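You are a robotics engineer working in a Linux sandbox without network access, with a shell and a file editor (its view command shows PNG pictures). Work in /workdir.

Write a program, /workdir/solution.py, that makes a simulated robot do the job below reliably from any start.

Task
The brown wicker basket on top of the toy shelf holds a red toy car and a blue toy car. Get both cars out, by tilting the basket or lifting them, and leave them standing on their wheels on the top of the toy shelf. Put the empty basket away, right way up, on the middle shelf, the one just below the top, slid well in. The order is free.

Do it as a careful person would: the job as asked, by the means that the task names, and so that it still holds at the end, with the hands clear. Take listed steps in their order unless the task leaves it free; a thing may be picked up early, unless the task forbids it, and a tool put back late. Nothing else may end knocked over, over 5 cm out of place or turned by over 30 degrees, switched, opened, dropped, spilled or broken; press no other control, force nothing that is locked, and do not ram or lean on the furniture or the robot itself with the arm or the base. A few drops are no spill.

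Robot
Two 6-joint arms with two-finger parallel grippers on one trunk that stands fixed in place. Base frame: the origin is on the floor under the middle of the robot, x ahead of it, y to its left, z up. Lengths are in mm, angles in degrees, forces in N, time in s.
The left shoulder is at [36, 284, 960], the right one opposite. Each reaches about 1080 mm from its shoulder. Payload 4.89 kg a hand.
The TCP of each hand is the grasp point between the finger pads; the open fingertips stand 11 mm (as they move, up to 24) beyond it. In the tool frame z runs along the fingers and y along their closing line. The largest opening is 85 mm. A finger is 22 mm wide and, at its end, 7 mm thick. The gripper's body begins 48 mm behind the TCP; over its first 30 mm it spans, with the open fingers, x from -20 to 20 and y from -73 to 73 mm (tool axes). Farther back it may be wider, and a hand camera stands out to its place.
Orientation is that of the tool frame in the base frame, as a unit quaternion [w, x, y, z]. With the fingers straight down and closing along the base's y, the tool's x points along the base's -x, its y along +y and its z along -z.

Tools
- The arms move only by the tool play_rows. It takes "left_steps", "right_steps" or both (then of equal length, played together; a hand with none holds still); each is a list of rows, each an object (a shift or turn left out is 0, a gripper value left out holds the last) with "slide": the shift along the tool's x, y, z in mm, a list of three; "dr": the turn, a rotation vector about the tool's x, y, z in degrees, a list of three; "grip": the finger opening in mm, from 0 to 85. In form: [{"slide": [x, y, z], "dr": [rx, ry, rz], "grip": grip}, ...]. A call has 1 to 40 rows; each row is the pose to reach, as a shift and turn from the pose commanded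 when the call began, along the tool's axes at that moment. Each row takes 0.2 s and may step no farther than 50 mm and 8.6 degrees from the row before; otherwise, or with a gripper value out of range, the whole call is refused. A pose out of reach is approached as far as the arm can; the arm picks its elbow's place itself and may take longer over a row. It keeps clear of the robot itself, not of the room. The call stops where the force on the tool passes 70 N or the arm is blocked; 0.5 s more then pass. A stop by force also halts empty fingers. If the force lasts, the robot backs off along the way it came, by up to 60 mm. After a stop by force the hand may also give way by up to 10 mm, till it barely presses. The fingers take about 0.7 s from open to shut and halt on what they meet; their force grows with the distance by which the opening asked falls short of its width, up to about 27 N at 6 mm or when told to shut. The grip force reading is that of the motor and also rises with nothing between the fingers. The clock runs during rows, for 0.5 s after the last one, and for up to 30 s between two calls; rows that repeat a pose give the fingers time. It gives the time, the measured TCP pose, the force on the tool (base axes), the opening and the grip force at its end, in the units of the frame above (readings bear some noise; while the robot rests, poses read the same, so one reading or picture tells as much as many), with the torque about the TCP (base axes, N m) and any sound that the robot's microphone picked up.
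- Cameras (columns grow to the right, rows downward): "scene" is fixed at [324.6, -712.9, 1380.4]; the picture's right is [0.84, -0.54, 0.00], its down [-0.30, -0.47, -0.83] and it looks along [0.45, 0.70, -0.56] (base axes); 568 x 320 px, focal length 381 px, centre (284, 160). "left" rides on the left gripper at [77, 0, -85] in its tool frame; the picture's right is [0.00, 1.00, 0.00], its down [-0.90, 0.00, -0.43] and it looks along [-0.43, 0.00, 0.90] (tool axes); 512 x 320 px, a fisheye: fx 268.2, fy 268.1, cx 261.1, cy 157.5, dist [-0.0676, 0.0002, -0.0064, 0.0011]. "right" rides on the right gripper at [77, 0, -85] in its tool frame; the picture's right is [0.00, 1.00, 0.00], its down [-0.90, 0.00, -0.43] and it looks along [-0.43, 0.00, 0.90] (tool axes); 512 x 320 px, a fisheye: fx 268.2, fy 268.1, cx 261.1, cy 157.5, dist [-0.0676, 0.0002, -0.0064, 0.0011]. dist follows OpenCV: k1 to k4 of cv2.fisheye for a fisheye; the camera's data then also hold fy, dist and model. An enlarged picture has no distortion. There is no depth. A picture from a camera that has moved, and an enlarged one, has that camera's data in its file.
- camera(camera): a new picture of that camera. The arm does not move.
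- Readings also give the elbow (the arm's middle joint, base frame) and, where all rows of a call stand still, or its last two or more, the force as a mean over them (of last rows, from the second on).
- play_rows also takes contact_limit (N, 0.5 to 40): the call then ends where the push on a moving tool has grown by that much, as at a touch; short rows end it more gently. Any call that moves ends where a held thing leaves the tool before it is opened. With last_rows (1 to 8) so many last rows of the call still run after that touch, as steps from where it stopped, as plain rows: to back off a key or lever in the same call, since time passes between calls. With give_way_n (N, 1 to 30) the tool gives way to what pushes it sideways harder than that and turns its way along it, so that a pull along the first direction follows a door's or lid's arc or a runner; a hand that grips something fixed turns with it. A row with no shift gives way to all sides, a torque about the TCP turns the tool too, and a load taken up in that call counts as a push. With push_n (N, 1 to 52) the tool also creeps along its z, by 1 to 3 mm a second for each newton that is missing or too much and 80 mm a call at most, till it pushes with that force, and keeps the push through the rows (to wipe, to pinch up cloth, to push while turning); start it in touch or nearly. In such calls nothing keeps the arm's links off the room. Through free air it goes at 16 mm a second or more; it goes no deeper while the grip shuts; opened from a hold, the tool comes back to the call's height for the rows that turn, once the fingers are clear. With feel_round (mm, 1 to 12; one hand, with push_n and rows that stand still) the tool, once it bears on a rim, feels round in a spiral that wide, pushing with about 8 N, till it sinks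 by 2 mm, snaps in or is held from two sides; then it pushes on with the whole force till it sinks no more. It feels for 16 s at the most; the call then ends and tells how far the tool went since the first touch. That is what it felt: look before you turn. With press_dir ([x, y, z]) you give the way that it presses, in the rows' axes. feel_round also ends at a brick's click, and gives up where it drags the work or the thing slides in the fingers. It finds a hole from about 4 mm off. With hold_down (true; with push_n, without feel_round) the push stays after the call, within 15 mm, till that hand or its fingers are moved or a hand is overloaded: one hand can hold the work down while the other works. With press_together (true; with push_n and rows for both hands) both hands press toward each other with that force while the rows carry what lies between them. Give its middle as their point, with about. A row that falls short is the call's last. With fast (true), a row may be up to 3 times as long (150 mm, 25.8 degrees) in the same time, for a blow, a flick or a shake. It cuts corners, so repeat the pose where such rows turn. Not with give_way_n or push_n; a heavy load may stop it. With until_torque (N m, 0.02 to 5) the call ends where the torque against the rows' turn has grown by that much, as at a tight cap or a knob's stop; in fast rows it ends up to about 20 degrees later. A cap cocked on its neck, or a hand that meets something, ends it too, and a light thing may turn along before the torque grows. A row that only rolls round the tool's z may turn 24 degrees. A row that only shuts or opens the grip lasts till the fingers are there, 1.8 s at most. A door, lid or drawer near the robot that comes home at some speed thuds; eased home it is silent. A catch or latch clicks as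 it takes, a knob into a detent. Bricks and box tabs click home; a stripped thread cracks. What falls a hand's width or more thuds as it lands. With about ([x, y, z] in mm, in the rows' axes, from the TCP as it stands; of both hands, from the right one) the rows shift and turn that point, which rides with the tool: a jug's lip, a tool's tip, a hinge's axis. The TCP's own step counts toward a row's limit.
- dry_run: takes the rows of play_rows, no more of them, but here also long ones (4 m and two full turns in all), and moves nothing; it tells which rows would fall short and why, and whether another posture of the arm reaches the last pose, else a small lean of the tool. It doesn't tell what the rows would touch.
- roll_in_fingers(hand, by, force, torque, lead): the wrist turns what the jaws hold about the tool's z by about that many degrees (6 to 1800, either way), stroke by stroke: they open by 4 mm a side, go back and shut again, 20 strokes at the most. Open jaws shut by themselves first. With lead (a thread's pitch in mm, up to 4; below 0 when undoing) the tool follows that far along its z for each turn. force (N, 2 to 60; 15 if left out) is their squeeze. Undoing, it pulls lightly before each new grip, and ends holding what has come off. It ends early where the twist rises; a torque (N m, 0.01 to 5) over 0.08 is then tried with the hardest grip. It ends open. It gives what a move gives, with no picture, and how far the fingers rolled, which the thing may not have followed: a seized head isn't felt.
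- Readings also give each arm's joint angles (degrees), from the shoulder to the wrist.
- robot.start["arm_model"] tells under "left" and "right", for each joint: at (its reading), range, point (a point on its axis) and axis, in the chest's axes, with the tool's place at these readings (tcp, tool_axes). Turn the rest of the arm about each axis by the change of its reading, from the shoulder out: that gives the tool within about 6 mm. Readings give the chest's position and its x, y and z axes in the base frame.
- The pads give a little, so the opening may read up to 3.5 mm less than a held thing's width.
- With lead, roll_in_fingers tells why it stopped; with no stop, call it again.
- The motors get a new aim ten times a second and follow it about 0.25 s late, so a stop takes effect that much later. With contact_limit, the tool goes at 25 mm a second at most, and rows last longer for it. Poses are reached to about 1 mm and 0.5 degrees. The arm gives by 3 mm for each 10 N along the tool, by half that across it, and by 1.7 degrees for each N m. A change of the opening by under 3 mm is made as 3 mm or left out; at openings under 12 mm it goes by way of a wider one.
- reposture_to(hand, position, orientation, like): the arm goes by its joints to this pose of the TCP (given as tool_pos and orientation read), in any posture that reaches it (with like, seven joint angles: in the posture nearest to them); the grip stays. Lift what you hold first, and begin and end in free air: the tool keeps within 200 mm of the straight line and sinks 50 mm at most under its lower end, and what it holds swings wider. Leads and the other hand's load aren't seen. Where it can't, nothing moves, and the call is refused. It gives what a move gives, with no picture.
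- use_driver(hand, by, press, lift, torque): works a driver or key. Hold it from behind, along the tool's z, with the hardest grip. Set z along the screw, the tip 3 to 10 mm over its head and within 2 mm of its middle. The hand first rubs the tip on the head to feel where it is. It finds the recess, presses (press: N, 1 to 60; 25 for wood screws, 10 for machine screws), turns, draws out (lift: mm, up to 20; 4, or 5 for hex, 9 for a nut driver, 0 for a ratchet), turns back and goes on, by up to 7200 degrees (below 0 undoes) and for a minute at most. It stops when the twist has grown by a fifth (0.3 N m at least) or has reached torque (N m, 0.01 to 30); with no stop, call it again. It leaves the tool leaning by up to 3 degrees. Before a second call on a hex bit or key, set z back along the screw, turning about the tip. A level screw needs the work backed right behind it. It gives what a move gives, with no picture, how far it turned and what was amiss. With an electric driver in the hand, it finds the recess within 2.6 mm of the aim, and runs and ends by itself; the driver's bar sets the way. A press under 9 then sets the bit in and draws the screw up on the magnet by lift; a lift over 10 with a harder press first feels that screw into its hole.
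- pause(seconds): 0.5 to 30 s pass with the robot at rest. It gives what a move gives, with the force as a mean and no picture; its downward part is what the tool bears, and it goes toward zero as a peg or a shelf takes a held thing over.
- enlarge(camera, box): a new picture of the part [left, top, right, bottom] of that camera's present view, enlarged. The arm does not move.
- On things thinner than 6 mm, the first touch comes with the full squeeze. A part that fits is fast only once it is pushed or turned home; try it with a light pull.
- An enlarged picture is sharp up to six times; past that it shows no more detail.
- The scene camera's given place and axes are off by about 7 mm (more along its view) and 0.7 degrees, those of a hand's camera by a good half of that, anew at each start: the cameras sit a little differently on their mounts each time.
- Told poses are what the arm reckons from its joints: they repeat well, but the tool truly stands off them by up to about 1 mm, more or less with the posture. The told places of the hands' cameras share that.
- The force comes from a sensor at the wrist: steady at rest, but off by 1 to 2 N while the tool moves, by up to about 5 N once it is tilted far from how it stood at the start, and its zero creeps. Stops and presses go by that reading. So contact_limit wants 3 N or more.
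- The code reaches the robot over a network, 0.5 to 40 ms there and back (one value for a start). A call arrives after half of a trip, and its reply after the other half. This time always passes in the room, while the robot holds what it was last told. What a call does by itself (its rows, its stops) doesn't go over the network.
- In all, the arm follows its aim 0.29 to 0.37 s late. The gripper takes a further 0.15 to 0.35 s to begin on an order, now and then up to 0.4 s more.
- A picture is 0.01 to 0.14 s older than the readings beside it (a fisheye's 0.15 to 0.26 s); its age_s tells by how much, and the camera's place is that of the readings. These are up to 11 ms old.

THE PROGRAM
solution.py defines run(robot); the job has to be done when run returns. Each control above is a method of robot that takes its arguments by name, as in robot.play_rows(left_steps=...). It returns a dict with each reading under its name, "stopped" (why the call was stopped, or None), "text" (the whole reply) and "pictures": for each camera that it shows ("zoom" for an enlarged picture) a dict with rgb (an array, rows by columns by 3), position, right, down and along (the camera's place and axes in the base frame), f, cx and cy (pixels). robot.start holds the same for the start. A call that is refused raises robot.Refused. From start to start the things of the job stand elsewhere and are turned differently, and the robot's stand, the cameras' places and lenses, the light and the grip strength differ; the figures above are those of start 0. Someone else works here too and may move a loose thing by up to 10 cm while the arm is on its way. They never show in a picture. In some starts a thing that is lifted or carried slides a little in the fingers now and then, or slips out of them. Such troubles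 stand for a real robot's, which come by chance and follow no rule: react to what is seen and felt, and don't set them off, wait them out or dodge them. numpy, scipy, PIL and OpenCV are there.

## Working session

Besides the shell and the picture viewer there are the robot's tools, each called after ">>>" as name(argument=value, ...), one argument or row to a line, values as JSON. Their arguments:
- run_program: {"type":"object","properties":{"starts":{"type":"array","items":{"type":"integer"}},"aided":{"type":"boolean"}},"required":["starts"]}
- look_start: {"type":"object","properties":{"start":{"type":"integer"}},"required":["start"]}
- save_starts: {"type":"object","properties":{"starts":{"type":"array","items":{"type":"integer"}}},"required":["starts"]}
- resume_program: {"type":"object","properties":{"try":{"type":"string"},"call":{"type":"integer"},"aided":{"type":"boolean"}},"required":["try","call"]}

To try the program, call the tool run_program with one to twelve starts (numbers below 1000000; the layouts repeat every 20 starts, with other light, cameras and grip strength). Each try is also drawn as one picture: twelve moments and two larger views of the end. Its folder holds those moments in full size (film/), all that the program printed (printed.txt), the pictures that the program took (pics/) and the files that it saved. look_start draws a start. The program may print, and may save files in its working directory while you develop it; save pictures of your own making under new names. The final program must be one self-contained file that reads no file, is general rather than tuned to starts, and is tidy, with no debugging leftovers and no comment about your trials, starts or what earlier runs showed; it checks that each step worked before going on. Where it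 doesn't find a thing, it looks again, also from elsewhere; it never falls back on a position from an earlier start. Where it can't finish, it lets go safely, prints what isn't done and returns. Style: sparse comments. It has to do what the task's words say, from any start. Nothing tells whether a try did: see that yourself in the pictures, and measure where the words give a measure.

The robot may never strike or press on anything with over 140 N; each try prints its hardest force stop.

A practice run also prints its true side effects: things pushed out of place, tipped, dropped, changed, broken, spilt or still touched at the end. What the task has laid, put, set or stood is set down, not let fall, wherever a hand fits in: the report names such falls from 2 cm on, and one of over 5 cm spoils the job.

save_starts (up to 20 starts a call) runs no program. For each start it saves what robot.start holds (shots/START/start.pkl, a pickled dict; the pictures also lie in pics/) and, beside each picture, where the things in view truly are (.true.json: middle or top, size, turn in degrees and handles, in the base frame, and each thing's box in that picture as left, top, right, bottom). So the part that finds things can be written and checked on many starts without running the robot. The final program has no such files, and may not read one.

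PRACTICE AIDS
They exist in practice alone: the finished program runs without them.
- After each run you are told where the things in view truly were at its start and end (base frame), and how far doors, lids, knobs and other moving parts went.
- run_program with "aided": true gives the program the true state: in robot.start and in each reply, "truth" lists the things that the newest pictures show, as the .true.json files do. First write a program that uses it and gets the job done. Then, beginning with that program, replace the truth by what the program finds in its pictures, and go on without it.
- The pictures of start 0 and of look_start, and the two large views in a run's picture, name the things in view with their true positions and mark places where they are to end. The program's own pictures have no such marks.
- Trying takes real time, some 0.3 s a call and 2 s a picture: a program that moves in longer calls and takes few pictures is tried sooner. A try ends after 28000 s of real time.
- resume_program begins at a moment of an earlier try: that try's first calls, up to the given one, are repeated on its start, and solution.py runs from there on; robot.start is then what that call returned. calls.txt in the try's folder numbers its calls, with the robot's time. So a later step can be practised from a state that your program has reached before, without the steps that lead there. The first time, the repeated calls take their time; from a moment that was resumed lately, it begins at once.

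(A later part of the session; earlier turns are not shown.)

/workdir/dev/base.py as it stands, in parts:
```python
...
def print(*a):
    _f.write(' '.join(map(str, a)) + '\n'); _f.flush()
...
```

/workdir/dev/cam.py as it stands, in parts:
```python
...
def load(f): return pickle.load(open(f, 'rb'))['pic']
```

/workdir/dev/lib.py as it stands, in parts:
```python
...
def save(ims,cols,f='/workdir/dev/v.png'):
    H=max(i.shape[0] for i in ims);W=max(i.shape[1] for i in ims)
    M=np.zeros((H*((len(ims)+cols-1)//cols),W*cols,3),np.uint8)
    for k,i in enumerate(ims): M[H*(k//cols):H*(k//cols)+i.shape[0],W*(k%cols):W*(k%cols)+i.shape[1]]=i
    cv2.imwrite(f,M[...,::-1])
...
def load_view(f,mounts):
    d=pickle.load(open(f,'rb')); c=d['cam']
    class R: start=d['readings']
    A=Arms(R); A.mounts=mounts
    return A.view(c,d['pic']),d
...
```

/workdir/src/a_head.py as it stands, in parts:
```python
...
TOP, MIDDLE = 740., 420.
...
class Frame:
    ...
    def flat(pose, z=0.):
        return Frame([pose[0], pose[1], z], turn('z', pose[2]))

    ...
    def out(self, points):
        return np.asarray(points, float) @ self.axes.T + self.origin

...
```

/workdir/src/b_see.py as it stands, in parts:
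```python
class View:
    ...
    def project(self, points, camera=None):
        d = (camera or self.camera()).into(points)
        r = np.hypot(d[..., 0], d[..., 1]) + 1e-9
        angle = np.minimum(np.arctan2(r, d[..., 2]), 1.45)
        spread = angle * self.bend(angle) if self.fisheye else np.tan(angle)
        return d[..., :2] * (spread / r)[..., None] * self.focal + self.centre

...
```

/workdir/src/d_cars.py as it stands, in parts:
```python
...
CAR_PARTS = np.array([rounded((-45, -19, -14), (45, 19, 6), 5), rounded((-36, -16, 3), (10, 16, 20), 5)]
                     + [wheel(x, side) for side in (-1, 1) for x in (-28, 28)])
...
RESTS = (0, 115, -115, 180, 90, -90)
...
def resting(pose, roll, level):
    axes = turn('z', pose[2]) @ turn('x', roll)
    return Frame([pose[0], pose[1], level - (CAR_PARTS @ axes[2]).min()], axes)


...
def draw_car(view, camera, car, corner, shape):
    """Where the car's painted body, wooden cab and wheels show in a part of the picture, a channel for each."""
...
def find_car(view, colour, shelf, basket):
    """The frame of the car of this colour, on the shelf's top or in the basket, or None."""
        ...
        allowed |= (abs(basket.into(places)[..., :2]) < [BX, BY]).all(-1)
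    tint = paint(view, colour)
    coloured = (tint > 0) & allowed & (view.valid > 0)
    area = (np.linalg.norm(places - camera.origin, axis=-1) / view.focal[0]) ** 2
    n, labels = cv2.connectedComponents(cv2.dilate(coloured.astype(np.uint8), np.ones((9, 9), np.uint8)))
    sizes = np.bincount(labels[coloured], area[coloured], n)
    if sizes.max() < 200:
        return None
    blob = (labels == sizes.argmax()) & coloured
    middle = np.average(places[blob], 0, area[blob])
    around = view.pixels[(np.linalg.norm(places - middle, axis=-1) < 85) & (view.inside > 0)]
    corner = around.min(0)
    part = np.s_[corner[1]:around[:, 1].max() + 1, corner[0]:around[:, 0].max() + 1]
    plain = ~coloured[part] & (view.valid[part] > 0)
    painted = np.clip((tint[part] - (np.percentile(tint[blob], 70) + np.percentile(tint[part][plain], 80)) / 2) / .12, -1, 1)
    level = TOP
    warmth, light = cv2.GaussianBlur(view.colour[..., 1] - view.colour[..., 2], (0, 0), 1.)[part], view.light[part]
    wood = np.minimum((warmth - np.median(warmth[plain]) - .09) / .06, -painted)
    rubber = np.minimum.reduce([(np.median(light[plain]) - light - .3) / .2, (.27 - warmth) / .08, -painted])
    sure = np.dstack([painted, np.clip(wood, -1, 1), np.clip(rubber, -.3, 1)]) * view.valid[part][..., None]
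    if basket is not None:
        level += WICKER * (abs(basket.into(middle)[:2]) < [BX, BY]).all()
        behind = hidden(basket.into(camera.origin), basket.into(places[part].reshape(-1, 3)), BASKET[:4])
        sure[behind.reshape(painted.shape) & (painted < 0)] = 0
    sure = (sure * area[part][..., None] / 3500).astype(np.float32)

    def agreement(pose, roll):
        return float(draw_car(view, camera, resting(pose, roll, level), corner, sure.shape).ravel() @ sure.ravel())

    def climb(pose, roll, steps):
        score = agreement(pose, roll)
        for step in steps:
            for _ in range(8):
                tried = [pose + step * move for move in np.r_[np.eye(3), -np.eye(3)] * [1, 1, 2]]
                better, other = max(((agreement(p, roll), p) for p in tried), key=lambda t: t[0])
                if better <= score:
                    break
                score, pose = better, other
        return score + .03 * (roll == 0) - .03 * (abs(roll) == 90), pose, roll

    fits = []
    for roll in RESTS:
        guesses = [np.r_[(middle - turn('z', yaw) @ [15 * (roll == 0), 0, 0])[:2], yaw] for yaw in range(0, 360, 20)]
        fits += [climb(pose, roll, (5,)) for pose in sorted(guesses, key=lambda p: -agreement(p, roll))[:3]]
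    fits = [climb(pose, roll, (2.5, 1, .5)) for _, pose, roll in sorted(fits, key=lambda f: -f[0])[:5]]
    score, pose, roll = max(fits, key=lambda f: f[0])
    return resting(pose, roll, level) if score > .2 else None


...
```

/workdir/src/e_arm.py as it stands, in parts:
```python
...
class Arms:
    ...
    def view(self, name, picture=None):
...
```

```bash
cd /workdir; cat src/g_run.py dev/z_dev.py; cat dev/sum.py dev/sv.py dev/t22.py dev/lib.py
```

```text
def run(robot):
    scene = Scene(robot)
    cars = CarMover(scene)
    try:
        scene.survey()
        cars.run()
        BasketMover(scene).run()
        cars.run()
        print('Done: both cars stand on the top, the basket is on the middle shelf.')
    except (Trouble, robot.Refused) as trouble:
        print(f'Not done: {trouble}.')


# ---- development logging
import pickle, time, traceback, sys
_log = None
def log(*a):
    _log.write(' '.join(map(str, a)) + '\n'); _log.flush()
np.set_printoptions(precision=1, suppress=True, linewidth=220)
_state = {'n': 0, 'scene': None, 'call': 0}
def _loc(p):
    sc = _state['scene']
    return np.round(sc.shelf.into(p) if sc and 'shelf' in sc.poses else np.array(p)).astype(int)
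def _brief(T):
    sc = _state['scene']; y = sc.shelf.yaw if sc and 'shelf' in sc.poses else 0
    return '; '.join(f"{t['name'].split()[-1]} {_loc(t['centre'])} {wrap(t['yaw'] - y - 90 * ('car' in t['name'])):.0f} t{t['tilt']:.0f}" for t in T or [] if 'tilt' in t and any(k in t['name'] for k in ('car', 'basket')))
class _Robot:
    def __init__(s, robot): s.r = robot; s.start = robot.start; s.Refused = robot.Refused
    def camera(s, camera):
        r = s.r.camera(camera=camera); _state['call'] += 1; A = _state['scene'].arms; sc = _state['scene']
        pickle.dump({'cam': camera, 'tag': sys._getframe(2).f_code.co_name, 'pic': r['pictures'][camera], 'truth': r.get('truth'), 'mounts': dict(A.mounts), 'poses': dict(sc.poses), 'level': sc.level, 'clutter': sc.clutter,
                     'readings': {k: v for k, v in A.readings.items() if k not in ('pictures', 'truth', 'text')}}, open(f"v{_state['call']:03d}.pkl", 'wb'))
        log(f"{_state['call']:3d} cam {camera} #", _brief(r.get('truth')))
        return r
    def pause(s, **kw):
        _state['call'] += 1; log(f"{_state['call']:3d} pause"); return s.r.pause(**kw)
    def play_rows(s, **kw):
        inject = False
        if os.path.exists('/workdir/dev/drop.txt') and any(sys._getframe(k).f_code.co_name == 'put' for k in range(2, 5)) and 'contact_limit' not in kw:
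            rng = _state.setdefault('rng', np.random.default_rng(int(s.start['pictures']['left']['rgb'].sum())))
            key = next(k for k in kw if k.endswith('_steps')); rows = kw[key]; z0 = _state['scene'].arms.aim[key[:-6]].origin[2]
            if z0 > 860 and _state['n'] < 2 and rng.random() < .8:
                k = int(rng.integers(0, min(7, len(rows)))); _state['n'] += 1; inject = True
                kw[key] = [dict(r_, grip=50) if i >= k else r_ for i, r_ in enumerate(rows[:k + 4])]
        r = s.r.play_rows(**kw); _state['call'] += 1
        if inject: r = dict(r, stopped='held thing injected')
        who = [f.f_code.co_name for f in (sys._getframe(k) for k in (2, 3, 4))]
        who = next((w for w in who if w not in ('go', 'grip', 'move', 'back_off')), '') + ('/grip' if who[0] == 'grip' else '')
        for h in HANDS:
            if h + '_steps' in kw:
                log(f"{_state['call']:3d} {who} {h[0]} t{r['t']:.0f}", _loc(r[h + '_tool_pos']), 'F', np.round(r[h + '_wrist_force']).astype(int), 'o', r[h + '_opening'], round(r[h + '_gripper_force']), (r['stopped'] or '')[:75])
        return r
def _wrap(owner, name, show):
    f = owner[name] if isinstance(owner, dict) else getattr(owner, name)
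    def g(*a, **k):
        t = time.time(); r = f(*a, **k); log('     ', name, show(r, *a), f'({time.time() - t:.1f}s)'); return r
    owner.__setitem__(name, g) if isinstance(owner, dict) else setattr(owner, name, g)
def _fr(c):
    return None if c is None else f"{_loc(c.origin)} {wrap(c.yaw - _state['scene'].shelf.yaw):.0f} roll {np.degrees(np.arctan2(c.axes[2, 1], c.axes[2, 2])):.0f}"
def _eu(f): return np.round(Rotation.from_matrix(f.axes @ DOWN.T).as_euler('ZXY', degrees=True))
_wrap(globals(), 'find_car', lambda r, v, c, *a: f'{c} {_fr(r)}')
_wrap(globals(), 'best_fit', lambda r, v, p, n, *a: f'{n} {r[0] if n == "shelf" else _fr(Frame.flat(r[0]))} {r[1]:.2f}')
_wrap(CarMover, 'drag', lambda r, s, c: c)
_wrap(CarMover, 'plan', lambda r, *a: r and f'{r[0]} {r[1]} cost {r[2].cost:.1f} o {r[2].opening} firm {r[2].firm} {_loc(r[2].tool.origin)} {_eu(_state["scene"].shelf.inverse() @ r[2].tool)}')
_wrap(CarMover, 'put', lambda r, s, c, *a: f'{r} {_fr(s.scene.cars[c])}')
_wrap(BasketMover, 'plan', lambda r, *a: f'{r[0]} ' + str({h: (v[0].origin, _eu(v[0])) for h, v in r[1].items()}).replace('array', ''))
_init = Scene.__init__
def _new(s, robot): _init(s, robot); _state['scene'] = s
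Scene.__init__ = _new
_run = run
def run(robot):
    global _log
    _log = open('log.txt', 'w')
    pickle.dump(dict(robot.start), open('start.pkl', 'wb'))
    try: _run(_Robot(robot))
    except Exception: log(traceback.format_exc()); raise
    if 'truth' in robot.start:
        T = [t for c in ('scene', 'right', 'left') for t in robot.camera(camera=c)['truth']]
        log('END', _brief(list({str(t): t for t in T}.values())))


import os
if os.path.exists('/workdir/dev/resume.txt'):
    def _survey(s):
        d = pickle.load(open('/workdir/runs/' + open('/workdir/dev/resume.txt').read().strip(), 'rb'))
        s.poses, s.level = d['poses'], d['level']; s.arms.mounts.update(d['mounts']); s.clutter = d.get('clutter', [])
    Scene.survey = _survey
# short summary of runs
import sys,glob,re
for r in sorted(glob.glob('runs/'+sys.argv[1]+'_*'),key=lambda r:int(r.split('start')[1])):
    L=open(r+'/log.txt').read().split('\n'); ev=[]
    for i,l in enumerate(L):
        if 'left the tool' in l or 'held thing' in l:
            nxt=next((m for m in L[i:] if ' cam ' in m),''); ev.append('SLIP@'+l.split()[0]+re.search(r'\[.*?\]',l)[0].replace('  ',' ')+' -> '+re.sub(' +',' ',nxt.split('#')[-1].split('; basket')[0]))
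        elif 'stopped' in l and 'changed by' not in l: ev.append('STOP '+l[:130])
        elif l.strip().startswith('drag'): ev.append('DRAG')
        elif 'Traceback' in l: ev.append('CRASH')
    pl=[l.split() for l in L if l.strip().startswith('plan') and 'cost' in l]
    print(r[5:],' '.join(p[1][0]+p[2][0].upper()+('' if 'True' in p else '*') for p in pl),'B%d'%sum(l.strip().startswith('plan') and 'cost' not in l and 'None' not in l for l in L),open(r+'/printed.txt').read().strip()[:4+60*('Done' not in open(r+'/printed.txt').read())],*ev,sep=' | ')
# show views: sv.py cols run/vNNN ...
exec(open('dev/lib.py').read())
import sys
ims=[]
for a in sys.argv[2:]:
    r,n=a.split(':'); d=pickle.load(open(f'runs/{r}/v{int(n):03d}.pkl','rb'))
    im=(255*(d['pic']['rgb']/255.)**.7).astype(np.uint8).copy(); cv2.putText(im,a,(4,14),0,.45,(255,255,0)); ims.append(im)
save(ims,int(sys.argv[1]))
# car accuracy on saved views
exec(open('dev/lib.py').read())
import sys, multiprocessing
if len(sys.argv)>2: exec(sys.argv[2])
def job(f):
    d=pickle.load(open(f,'rb')); out=[]
    if 'basket' not in d['poses'] or not d['truth'] or d['tag'] in('put','push'): return out
    v,_=load_view(f,d['mounts']); B=Frame.flat(d['poses']['basket'],TOP) if d['level']==TOP else None; S=Frame.flat(d['poses']['shelf'])
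    T=[t for t in d['truth'] if t['name'].endswith('car') and t['centre'][2]>700]
    F={c:find_car(v,c,S,B) for c in COLOURS}
    for t in T:
        p=np.array(t['centre'])
        if abs(S.axes[:,1]@(p-v.camera().origin))>160 or (d['tag']=='take' and np.linalg.norm(p-v.tool.origin)>100): continue
        c=min(COLOURS,key=lambda c:1e9 if F[c] is None else np.linalg.norm(F[c].origin-p)); g=F[c]
        if g is None or np.linalg.norm(g.origin-p)>60: out.append((f,d['tag'],99,99,t['tilt'],-1)); continue
        out.append((f,d['tag'],np.linalg.norm((g.origin-p)[:2]),abs(wrap(g.yaw-t['yaw']+90)),t['tilt'],np.degrees(np.arccos(g.axes[2,2]))))
    return out
with multiprocessing.Pool() as P: R=sum(P.map(job,sorted(sum((glob.glob(g+'/v*.pkl') for g in sys.argv[1].split()),[]))),[])
for tag in sorted({r[1] for r in R}):
    E=np.array([r[2:4] for r in R if r[1]==tag and r[2]<99]); print(tag,len(E),'pos',np.percentile(E[:,0],[50,90,99,100]),'yaw',np.percentile(E[:,1],[50,90,99,100]))
bad=[r for r in R if r[2]>7 or r[3]>8 or abs(r[4]-r[5])>20]; print(len(bad),'bad')
last=None
for r in bad:
    k=(r[0].split('/')[1],r[2]==99)
    if k!=last or r[2]<99: print(r[0][5:-4],r[1],*np.round(r[2:]))
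    last=k
import glob,pickle,json,time
for f in sorted(glob.glob('/workdir/src/[a-y]_*.py')): exec(compile(open(f).read(),f,'exec'))
def toolframe(d,h):
    q=d[h+'_orientation']; return Frame(d[h+'_tool_pos'],Rotation.from_quat([*q[1:],q[0]]).as_matrix())
def start_views(s):
    d=pickle.load(open(f'/workdir/shots/{s}/start.pkl','rb')); m={c:np.zeros(6) for c in ('left','right','scene')}
    V=[View(c,d['pictures'][c],m,toolframe(d,c) if c!='scene' else None,d.get(c+'_opening',85)) for c in m]
    th={}
    for c in m:
        for t in json.load(open(f'/workdir/shots/{s}/pics/000_{c}.true.json'))['things']:
            if 'shelf' in t['name']: th['shelf']=np.array([*t['top'][:2],t['yaw']+90])
            if 'basket' in t['name']: th['basket']=np.array([*t['centre'][:2],t['yaw']])
            if 'block' in t['name']: th['block']=t['centre']
            if 'car' in t['name']: th.setdefault('cars',{})[tuple(t['centre'])]=t['yaw']
    return V,th
def show(v,poses,k=2,z=TOP,gamma=.7):
    im=(255*(v.data['rgb']/255.)**gamma).astype(np.uint8); im[v.valid==0]=im[v.valid==0]*.75+[30,0,0]
    im=cv2.resize(im,None,fx=k,fy=k,interpolation=cv2.INTER_CUBIC)
    fr={n:Frame.flat(p,z if n=='basket' else 0) for n,p in poses.items()}
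    bl=[(fr[n],b) for n,b in (('shelf',SHELF),('basket',BASKET)) if n in fr]
    L=[(fr[n],shelf_edges() if n=='shelf' else basket_edges(fr[n].into(v.camera().origin)),bl if n=='shelf' else bl[:1],v.valid,v.light if n=='shelf' else v.cool) for n in fr]
    if v.tool is not None: L.append((v.tool,finger_edges(v.opening),[],v.inside,v.light))
    for f,e,b,val,img in L:
        P,T,N,W,O=match_edges(v,img,f,e,b,3,val)
        for p,w,o in zip(v.project(f.out(P)),W,O):
            cv2.circle(im,tuple(np.round(((p+.5)*k-.5)*16).astype(int).tolist()),16,(0,255,0) if w>.3 and abs(o)<1.8 else (255,0,255),-1,cv2.LINE_AA,4)
    return im
def save(ims,cols,f='/workdir/dev/v.png'):
    H=max(i.shape[0] for i in ims);W=max(i.shape[1] for i in ims)
    M=np.zeros((H*((len(ims)+cols-1)//cols),W*cols,3),np.uint8)
    for k,i in enumerate(ims): M[H*(k//cols):H*(k//cols)+i.shape[0],W*(k%cols):W*(k%cols)+i.shape[1]]=i
    cv2.imwrite(f,M[...,::-1])
np.set_printoptions(precision=1,suppress=True,linewidth=200)
def load_view(f,mounts):
    d=pickle.load(open(f,'rb')); c=d['cam']
    class R: start=d['readings']
    A=Arms(R); A.mounts=mounts
    return A.view(c,d['pic']),d
def load_start(f,mounts):
    d=pickle.load(open(f,'rb'))
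    class R: start=d
    A=Arms(R); A.mounts=mounts
    return [A.view(c,d['pictures'][c]) for c in mounts],d
def truth_poses(T):
    th={}
    for t in T:
        if 'shelf' in t['name']: th['shelf']=np.array([*t['top'][:2],t['yaw']+90])
        if 'basket' in t['name']: th['basket']=np.array([*t['centre'][:2],t['yaw']])
    return th
def new_mounts(): return {c:np.zeros(6) for c in ('left','right','scene')}
def car_crop(v,c,col,size=230,extra=()):
    px=v.project(c.out(CAR_PARTS)); lo=px.reshape(-1,2).min(0); hi=px.reshape(-1,2).max(0); mid=(lo+hi)/2; h=(hi-lo).max()*.65; k=size/(2*h)
    M=np.array([[k,0,size/2-k*mid[0]],[0,k,size/2-k*mid[1]]])
    ims=[]
    for j,im in enumerate([(255*(v.data['rgb']/255.)**.7).astype(np.uint8)]+[np.repeat(((np.clip(x,-1,1)+1)*127).astype(np.uint8)[...,None],3,2) for x in (paint(v,col),*extra)]):
        im=cv2.warpAffine(im,M,(size,size),flags=cv2.INTER_CUBIC)
        for q in px: cv2.polylines(im,[cv2.convexHull(np.round((q@M[:,:2].T+M[:,2])*16).astype(np.int32))],True,(0,255,0),1,cv2.LINE_AA,4)
        ims.append(im)
    return np.hstack(ims)
```

```bash
cd /workdir; rm -f dev/drop.txt; nproc; sed -i "s/abs(wrap(g.yaw-t\['yaw'\]+90))/abs(wrap(g.yaw-t['yaw']+90,180 if t['tilt']>45 else 360))/" dev/t22.py; time python3 dev/t22.py 'runs/019_* runs/016_*' | head -70
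```

```text
2
look_down 315 pos [ 3.8  6.5 13.9 17.8] yaw [  1.   4.  91. 174.]
run 99 pos [ 3.4  5.5 11.3 18. ] yaw [  1.   3. 178. 178.]
take 290 pos [ 2.4  5.9 20.7 27.5] yaw [  0.   2. 180. 180.]
75 bad
016_start2/v070 look_down 8.0 2.0 0.0 0.0
016_start24/v036 look_down 99 99 115 -1
016_start24/v053 look_down 8.0 0.0 0.0 0.0
016_start24/v056 take 20.0 180.0 0.0 0.0
016_start24/v062 look_down 8.0 3.0 0.0 0.0
016_start24/v062 look_down 9.0 2.0 0.0 0.0
016_start24/v075 run 99 99 0 -1
016_start24/v112 look_down 8.0 2.0 0.0 0.0
016_start24/v112 look_down 7.0 4.0 0.0 0.0
016_start27/v048 take 19.0 179.0 0.0 0.0
016_start5/v034 run 9.0 1.0 0.0 0.0
016_start5/v066 run 99 99 0 -1
016_start6/v035 run 99 99 0 -1
016_start7/v019 run 99 99 0 -1
019_start0/v054 run 99 99 115 -1
019_start1/v043 look_down 8.0 1.0 174.0 180.0
019_start1/v046 take 18.0 180.0 0.0 0.0
019_start1/v054 look_down 8.0 2.0 174.0 180.0
019_start10/v071 take 17.0 151.0 0.0 0.0
019_start10/v092 run 99 99 0 -1
019_start11/v050 take 99 99 115 -1
019_start12/v020 run 99 99 0 -1
019_start13/v020 run 99 99 180 -1
019_start13/v062 run 8.0 1.0 115.0 115.0
019_start14/v024 look_down 10.0 1.0 0.0 0.0
019_start14/v028 look_down 10.0 91.0 0.0 0.0
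019_start14/v030 look_down 11.0 91.0 0.0 0.0
019_start14/v032 look_down 11.0 85.0 0.0 0.0
019_start14/v036 look_down 10.0 0.0 0.0 0.0
019_start14/v039 take 12.0 93.0 0.0 0.0
019_start14/v043 look_down 13.0 91.0 0.0 0.0
019_start14/v046 take 20.0 31.0 0.0 0.0
019_start14/v046 take 16.0 1.0 0.0 0.0
019_start14/v050 look_down 10.0 93.0 0.0 0.0
019_start14/v053 take 5.0 9.0 0.0 0.0
019_start14/v053 take 5.0 176.0 0.0 0.0
019_start14/v055 take 6.0 11.0 0.0 0.0
019_start14/v055 take 7.0 178.0 0.0 0.0
019_start14/v057 take 11.0 17.0 0.0 0.0
019_start14/v057 take 9.0 180.0 0.0 0.0
019_start14/v063 run 8.0 15.0 0.0 0.0
019_start14/v063 run 11.0 177.0 0.0 0.0
019_start14/v065 look_down 16.0 0.0 0.0 0.0
019_start14/v068 take 17.0 1.0 0.0 0.0
019_start14/v073 look_down 14.0 0.0 0.0 0.0
019_start14/v076 take 25.0 94.0 0.0 0.0
019_start14/v078 take 25.0 93.0 0.0 0.0
019_start14/v080 take 27.0 94.0 0.0 0.0
019_start15/v027 take 19.0 180.0 0.0 0.0
019_start15/v066 look_down 18.0 174.0 0.0 0.0
019_start15/v073 take 19.0 177.0 0.0 0.0
019_start15/v075 take 20.0 179.0 0.0 0.0
019_start15/v077 take 19.0 179.0 0.0 0.0
019_start15/v084 run 1.0 178.0 0.0 180.0
019_start15/v084 run 18.0 178.0 0.0 0.0
019_start15/v119 look_down 17.0 172.0 0.0 0.0
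019_start2/v106 look_down 8.0 1.0 0.0 0.0
019_start3/v020 run 99 99 0 -1
019_start9/v020 run 99 99 0 -1
019_start9/v043 look_down 7.0 4.0 0.0 0.0
019_start9/v045 look_down 8.0 1.0 0.0 0.0
019_start9/v048 take 18.0 177.0 0.0 0.0
019_start9/v056 look_down 8.0 0.0 0.0 0.0
019_start9/v059 take 15.0 179.0 0.0 0.0
019_start9/v067 look_down 8.0 0.0 0.0 0.0
019_start9/v086 look_down 8.0 5.0 0.0 0.0
real	2m2.057s
user	3m45.961s
sys	0m7.760s
```

```bash
cd /workdir; python3 dev/sv.py 3 016_start24:36 016_start24:56 019_start15:66 019_start15:73 019_start1:46 016_start27:48 019_start9:48 019_start15:84 019_start15:119
```

```text
(no output)
```

View /workdir/dev/v.png

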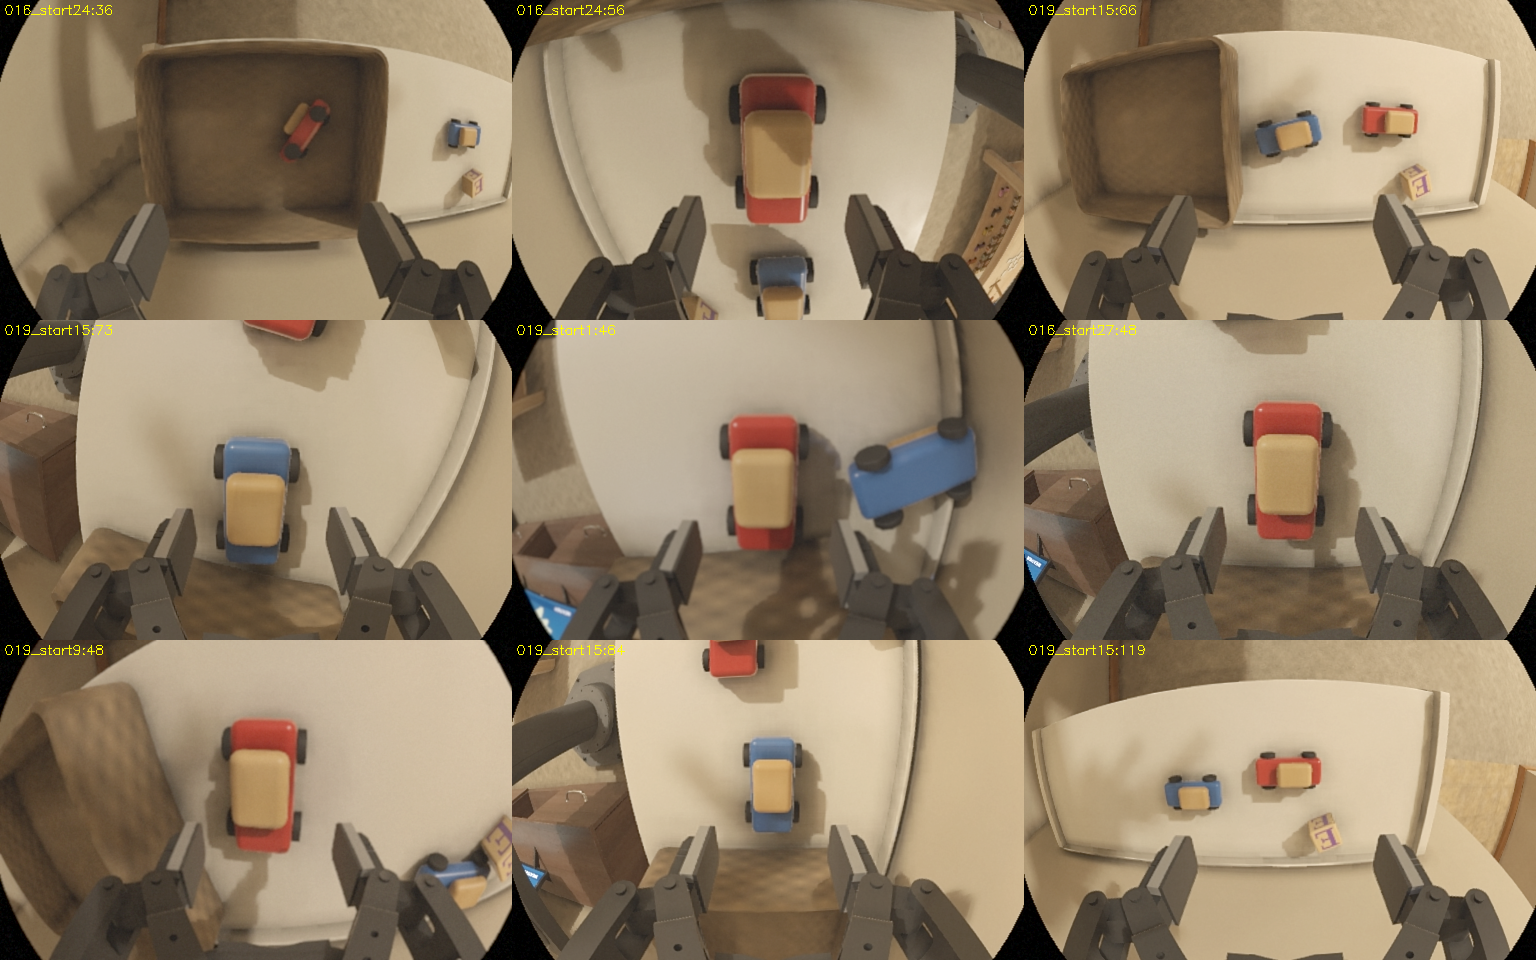

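```bash
cd /workdir; cat > dev/t25.py <<'EOF'
exec(open('dev/lib.py').read())
import sys
src=open('src/d_cars.py').read().replace("    sure = (sure * area","    global DBG; DBG=(sure.copy(),part)\n    sure = (sure * area").replace("    return resting(pose, roll, level) if score > .2","    global SC; SC=(score,resting(pose,roll,level),[(round(f[0],2),round(f[1][2]),f[2]) for f in fits])\n    return resting(pose, roll, level) if score > .2")
exec(src)
ims=[]
for a in sys.argv[1:]:
    r,n,c=a.split(':'); f=f'runs/{r}/v{int(n):03d}.pkl'; d=pickle.load(open(f,'rb'))
    v,_=load_view(f,d['mounts']); B=Frame.flat(d['poses']['basket'],TOP) if d['level']==TOP else None; S=Frame.flat(d['poses']['shelf'])
    DBG=None; g=find_car(v,{'r':'red','b':'blue'}[c],S,B)
    if DBG is None: print(a,'no blob'); continue
    s,part=DBG; print(a,SC[2])
    tiles=[(255*(v.data['rgb'][part]/255.)**.7).astype(np.uint8)]+[np.repeat(((s[...,k]+1)*127).astype(np.uint8)[...,None],3,2) for k in range(3)]
    k=190/max(s.shape[:2]); px=(v.project(SC[1].out(CAR_PARTS))-[part[1].start,part[0].start]+.5)*k-.5
    row=[]
    for t in tiles:
        t=cv2.resize(t,None,fx=k,fy=k); T=np.zeros((192,192,3),np.uint8); T[:t.shape[0],:t.shape[1]]=t
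        for q in px: cv2.polylines(T,[cv2.convexHull(np.round(q*16).astype(np.int32))],True,(0,255,0),1,cv2.LINE_AA,4)
        row.append(T)
    ims.append(np.hstack(row))
save(ims,2)
EOF
python3 dev/t25.py 016_start24:36:r 016_start24:56:r 019_start15:66:b 019_start15:73:b 019_start1:46:r 016_start27:48:r 019_start9:48:r 019_start15:84:b 019_start15:119:b 019_start10:71:b
```

```text
016_start24:36:r [(0.2, 327, 115), (0.2, 327, 115), (0.2, 327, 115), (0.12, 145, -115), (0.12, 145, -115)]
016_start24:56:r [(0.36, 267, 0), (0.36, 267, 0), (0.36, 268, 0), (0.01, 185, 90), (0.01, 185, 90)]
019_start15:66:b [(0.25, 107, 0), (0.26, 110, 0), (0.25, 106, 0), (0.01, 180, -90), (0.01, 180, -90)]
019_start15:73:b [(0.34, 107, 0), (0.35, 106, 0), (0.35, 107, 0), (-0.04, 53, 90), (-0.04, 53, 90)]
019_start1:46:r [(0.41, 125, 0), (0.41, 125, 0), (0.41, 125, 0), (0.1, 185, -90), (0.1, 185, -90)]
016_start27:48:r [(0.38, 91, 0), (0.38, 91, 0), (0.38, 92, 0), (0.05, 174, -90), (0.05, 174, -90)]
019_start9:48:r [(0.33, 145, 0), (0.42, 162, 0), (0.28, 144, 0), (0.19, 82, -115), (0.19, 82, -115)]
019_start15:84:b [(0.31, 91, 0), (0.3, 92, 0), (0.3, 90, 0), (-0.0, 175, -90), (-0.0, 175, -90)]
019_start15:119:b [(0.38, 97, 0), (0.34, 108, 0), (0.33, 110, 0), (0.16, 272, -90), (0.16, 272, -90)]
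019_start10:71:b [(0.28, 172, 0), (0.19, 115, 0), (0.19, 117, 0), (0.13, 22, 90), (0.13, 22, 90)]
```

View /workdir/dev/v.png

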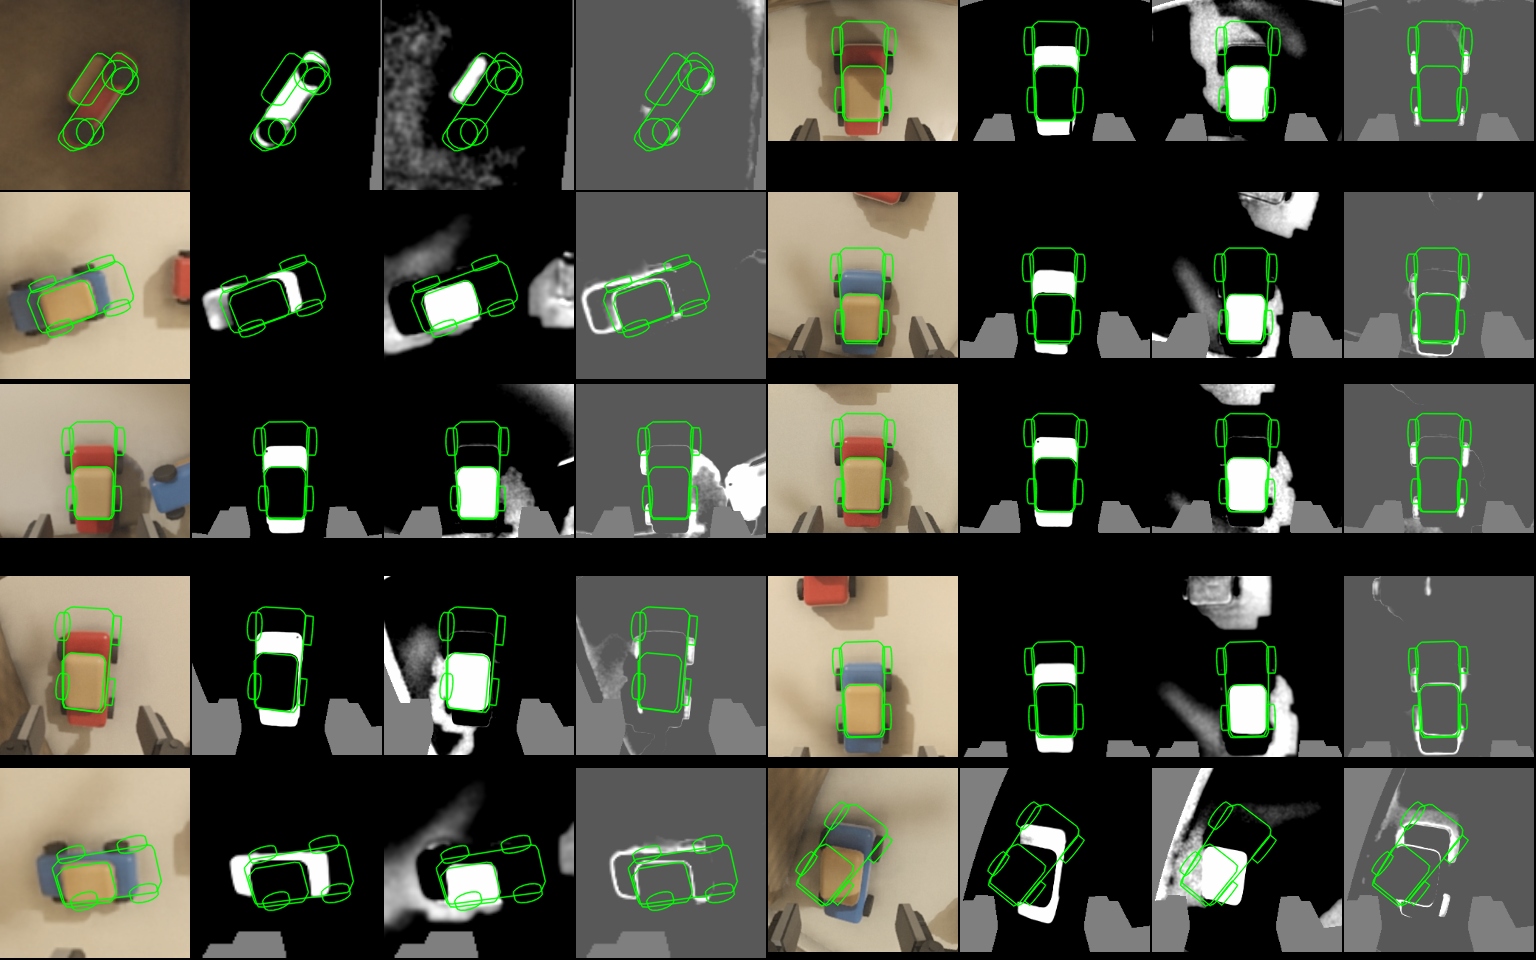

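```bash
cd /workdir; python3 - <<'EOF'
s=open('src/d_cars.py').read()
old=s[s.index("    fits = []\n    for roll in RESTS:"):s.index("    fits = [climb(pose, roll, (2.5")]
new='''    def centred(yaw, roll):
        drawn = draw_car(view, camera, resting((*middle[:2], yaw), roll, level), corner, sure.shape)
        weight = drawn[..., 0] * view.valid[part] * area[part] + 1e-9
        return np.r_[2 * middle[:2] - np.tensordot(weight / weight.sum(), places[part])[:2], yaw]

    fits = []
    for roll in RESTS:
        guesses = [centred(yaw, roll) for yaw in range(0, 360, 15)]
        scores = np.array([agreement(pose, roll) for pose in guesses])
        peaks = np.flatnonzero(scores >= np.maximum(np.roll(scores, 1), np.roll(scores, -1)))
        fits += [climb(guesses[k], roll, (5,)) for k in sorted(peaks, key=lambda k: -scores[k])[:3]]
'''
s=s.replace(old,new).replace("if score > .2 else None","if score > .14 else None")
open('src/d_cars.py','w').write(s)
EOF
sed -i 's/score > .2"/score > .14"/g' dev/t25.py; grep -n "score > " dev/t25.py | cut -c1-50
python3 dev/t25.py 016_start24:36:r 016_start24:56:r 019_start15:66:b 019_start15:73:b 019_start1:46:r 016_start27:48:r 019_start9:48:r 019_start15:84:b 019_start15:119:b 019_start10:71:b;  time python3 dev/t22.py 'runs/019_* runs/016_*' | grep -v start14/ | head -70
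```

```text
3:src=open('src/d_cars.py').read().replace("    su
016_start24:36:r [(0.2, 327, 115), (0.11, 146, -115), (0.07, 330, 90), (-0.03, 143, -90), (-0.03, 142, -90)]
016_start24:56:r [(0.37, 267, 0), (0.11, 118, 0), (0.01, 192, 90), (-0.0, 190, -115), (-0.01, 188, -90)]
019_start15:66:b [(0.26, 106, 0), (0.0, 75, 90), (0.01, 180, -90), (-0.18, 175, -115), (-0.21, 267, 0)]
019_start15:73:b [(0.35, 105, 0), (-0.04, 55, 90), (-0.04, 181, -90), (-0.21, 200, 115), (-0.21, 20, -115)]
019_start1:46:r [(0.41, 125, 0), (0.1, 189, -90), (-0.01, 50, 90), (-0.02, 63, 90), (-0.12, 205, 115)]
016_start27:48:r [(0.38, 90, 0), (0.05, 165, -90), (-0.02, 45, 90), (-0.03, 270, 0), (-0.24, 178, 115)]
019_start9:48:r [(0.72, 344, 0), (0.27, 140, 0), (0.19, 83, -115), (0.1, 26, -115), (0.1, 345, 90)]
019_start15:84:b [(0.3, 91, 0), (-0.0, 173, -90), (-0.04, 48, 90), (-0.17, 270, 0), (-0.23, 0, -115)]
019_start15:119:b [(0.58, 269, 0), (0.37, 97, 0), (0.17, 271, -90), (0.11, 315, 90), (0.11, 93, 90)]
019_start10:71:b [(0.66, 22, 0), (0.12, 125, -115), (0.13, 22, 90), (0.05, 347, -90), (-0.01, 202, -90)]
look_down 317 pos [ 3.7  6.6 13.7 40. ] yaw [  1.    5.   91.7 178. ]
run 103 pos [ 3.4  5.5 10.8 18.1] yaw [  1.    3.  173.7 178. ]
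take 289 pos [ 2.5  5.7 25.1 27.2] yaw [  0.   2. 180. 180.]
72 bad
016_start2/v070 look_down 8.0 0.0 0.0 0.0
016_start24/v053 look_down 8.0 2.0 0.0 0.0
016_start24/v056 take 20.0 180.0 0.0 0.0
016_start24/v062 look_down 7.0 3.0 0.0 0.0
016_start24/v062 look_down 8.0 1.0 0.0 0.0
016_start24/v112 look_down 8.0 1.0 0.0 0.0
016_start24/v112 look_down 8.0 3.0 0.0 0.0
016_start27/v048 take 20.0 180.0 0.0 0.0
016_start5/v034 run 9.0 1.0 0.0 0.0
016_start5/v066 run 99 99 0 -1
016_start7/v019 run 99 99 0 -1
019_start0/v054 run 99 99 115 -1
019_start0/v056 look_down 40.0 86.0 115.0 0.0
019_start1/v043 look_down 8.0 1.0 174.0 180.0
019_start1/v046 take 19.0 180.0 0.0 0.0
019_start1/v054 look_down 8.0 1.0 174.0 180.0
019_start1/v160 take 6.0 2.0 115.0 90.0
019_start11/v048 take 8.0 1.0 115.0 90.0
019_start11/v050 take 99 99 115 -1
019_start12/v020 run 99 99 0 -1
019_start13/v020 run 99 99 180 -1
019_start13/v062 run 8.0 1.0 115.0 115.0
019_start15/v027 take 19.0 180.0 0.0 0.0
019_start15/v066 look_down 17.0 178.0 0.0 0.0
019_start15/v073 take 19.0 179.0 0.0 0.0
019_start15/v075 take 20.0 179.0 0.0 0.0
019_start15/v077 take 19.0 179.0 0.0 0.0
019_start15/v084 run 18.0 178.0 0.0 0.0
019_start16/v050 take 7.0 1.0 0.0 0.0
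019_start16/v052 take 99 99 0 -1
019_start2/v106 look_down 8.0 0.0 0.0 0.0
019_start3/v020 run 99 99 0 -1
019_start9/v020 run 99 99 0 -1
019_start9/v043 look_down 9.0 12.0 0.0 0.0
019_start9/v045 look_down 8.0 1.0 0.0 0.0
019_start9/v048 take 7.0 1.0 0.0 0.0
019_start9/v054 look_down 8.0 8.0 0.0 0.0
019_start9/v056 look_down 8.0 0.0 0.0 0.0
019_start9/v059 take 15.0 180.0 0.0 0.0
019_start9/v065 look_down 10.0 14.0 0.0 0.0
019_start9/v067 look_down 9.0 0.0 0.0 0.0
019_start9/v086 look_down 8.0 6.0 0.0 0.0
019_start9/v129 take 8.0 1.0 0.0 0.0
019_start9/v131 take 8.0 1.0 0.0 0.0
real	2m15.019s
user	4m15.339s
sys	0m7.357s
```

```bash
cd /workdir; python3 - <<'EOF'
s=open('src/d_cars.py').read()
old='''    blob = (labels == sizes.argmax()) & coloured
    middle = np.average(places[blob], 0, area[blob])
'''
new='''    blob = (labels == sizes.argmax()) & coloured
    blob = coloured & (np.linalg.norm(places - places[blob].mean(0), axis=-1) < 90)
    middle = np.average(places[blob], 0, area[blob])
'''
assert old in s
s=s.replace(old,new)
open('src/d_cars.py','w').write(s)
EOF
python3 dev/t25.py 016_start24:56:r 019_start15:66:b 019_start15:73:b 019_start0:56:b 019_start0:56:r 019_start1:160:b 019_start11:48:b 019_start11:48:r 019_start16:52:r 019_start16:52:b 019_start9:43:r 019_start9:43:b 019_start9:65:b;  time python3 dev/t22.py 'runs/019_* runs/016_*' | grep -v start14/ | head -70
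```

```text
016_start24:56:r [(0.65, 88, 0), (0.11, 98, -90), (0.11, 80, 90), (0.12, 135, -115), (0.11, 109, -90)]
019_start15:66:b [(0.48, 280, 0), (0.28, 109, 0), (0.05, 305, -90), (0.07, 310, -90), (0.02, 205, 90)]
019_start15:73:b [(0.58, 285, 0), (0.35, 107, 0), (0.35, 106, 0), (0.08, 287, -90), (0.04, 285, 90)]
019_start0:56:b [(0.16, 60, 0), (0.12, 10, 0), (0.1, -25, 180), (0.1, 155, 180), (0.1, 205, 0)]
019_start0:56:r [(0.73, 135, 0), (0.43, 316, 0), (0.1, 151, -90), (0.08, 135, 90), (0.07, 196, -115)]
019_start1:160:b [(0.5, 136, 115), (0.49, 315, -115), (0.39, 313, -90), (0.39, 140, 90), (0.23, 237, 0)]
019_start11:48:b no blob
019_start11:48:r [(0.42, 316, -115), (0.36, 137, 115), (0.23, 315, -90), (0.19, 137, 90), (0.15, 138, -90)]
019_start16:52:r no blob
019_start16:52:b [(0.49, 120, 0), (0.08, 75, 115), (0.05, 115, 90), (0.05, 179, -115), (0.03, 150, -90)]
019_start9:43:r [(0.68, 344, 0), (0.15, 44, -90), (0.12, 335, 90), (0.14, 70, -115), (0.07, 295, 115)]
019_start9:43:b [(0.31, 244, 0), (0.26, 66, 180), (0.26, 247, 180), (0.22, 275, -115), (0.21, 95, 115)]
019_start9:65:b [(0.29, 242, 0), (0.25, 65, 180), (0.25, 246, 180), (0.22, 273, -115), (0.22, 89, 115)]
look_down 317 pos [ 3.7  6.7 11.6 40. ] yaw [ 1.   5.  89.7 94. ]
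run 103 pos [ 3.4  5.6  8.7 10.9] yaw [  1.    3.   12.8 177. ]
take 291 pos [ 2.5  5.3 23.5 27.2] yaw [  0.    2.  178.1 180. ]
64 bad
016_start2/v070 look_down 8.0 0.0 0.0 0.0
016_start24/v053 look_down 9.0 2.0 0.0 0.0
016_start24/v062 look_down 7.0 3.0 0.0 0.0
016_start24/v062 look_down 8.0 1.0 0.0 0.0
016_start24/v112 look_down 8.0 1.0 0.0 0.0
016_start24/v112 look_down 8.0 3.0 0.0 0.0
016_start5/v034 run 9.0 1.0 0.0 0.0
016_start5/v066 run 99 99 0 -1
016_start7/v019 run 99 99 0 -1
019_start0/v054 run 99 99 115 -1
019_start0/v056 look_down 40.0 86.0 115.0 0.0
019_start1/v043 look_down 8.0 1.0 174.0 180.0
019_start1/v046 take 7.0 0.0 0.0 0.0
019_start1/v054 look_down 8.0 1.0 174.0 180.0
019_start11/v133 take 99 99 0 -1
019_start12/v020 run 99 99 0 -1
019_start13/v020 run 99 99 180 -1
019_start13/v062 run 8.0 1.0 115.0 115.0
019_start13/v141 look_down 3.0 8.0 0.0 0.0
019_start15/v075 take 21.0 71.0 0.0 0.0
019_start15/v077 take 19.0 179.0 0.0 0.0
019_start16/v050 take 7.0 1.0 0.0 0.0
019_start16/v052 take 8.0 1.0 0.0 0.0
019_start2/v106 look_down 8.0 0.0 0.0 0.0
019_start3/v020 run 99 99 0 -1
019_start9/v020 run 99 99 0 -1
019_start9/v022 look_down 7.0 8.0 0.0 0.0
019_start9/v043 look_down 9.0 12.0 0.0 0.0
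019_start9/v045 look_down 8.0 1.0 0.0 0.0
019_start9/v048 take 7.0 1.0 0.0 0.0
019_start9/v054 look_down 8.0 8.0 0.0 0.0
019_start9/v056 look_down 8.0 0.0 0.0 0.0
019_start9/v059 take 14.0 180.0 0.0 0.0
019_start9/v065 look_down 10.0 14.0 0.0 0.0
019_start9/v067 look_down 9.0 0.0 0.0 0.0
019_start9/v086 look_down 8.0 6.0 0.0 0.0
019_start9/v129 take 8.0 1.0 0.0 0.0
019_start9/v131 take 8.0 1.0 0.0 0.0
real	2m14.469s
user	4m16.144s
sys	0m7.047s
```

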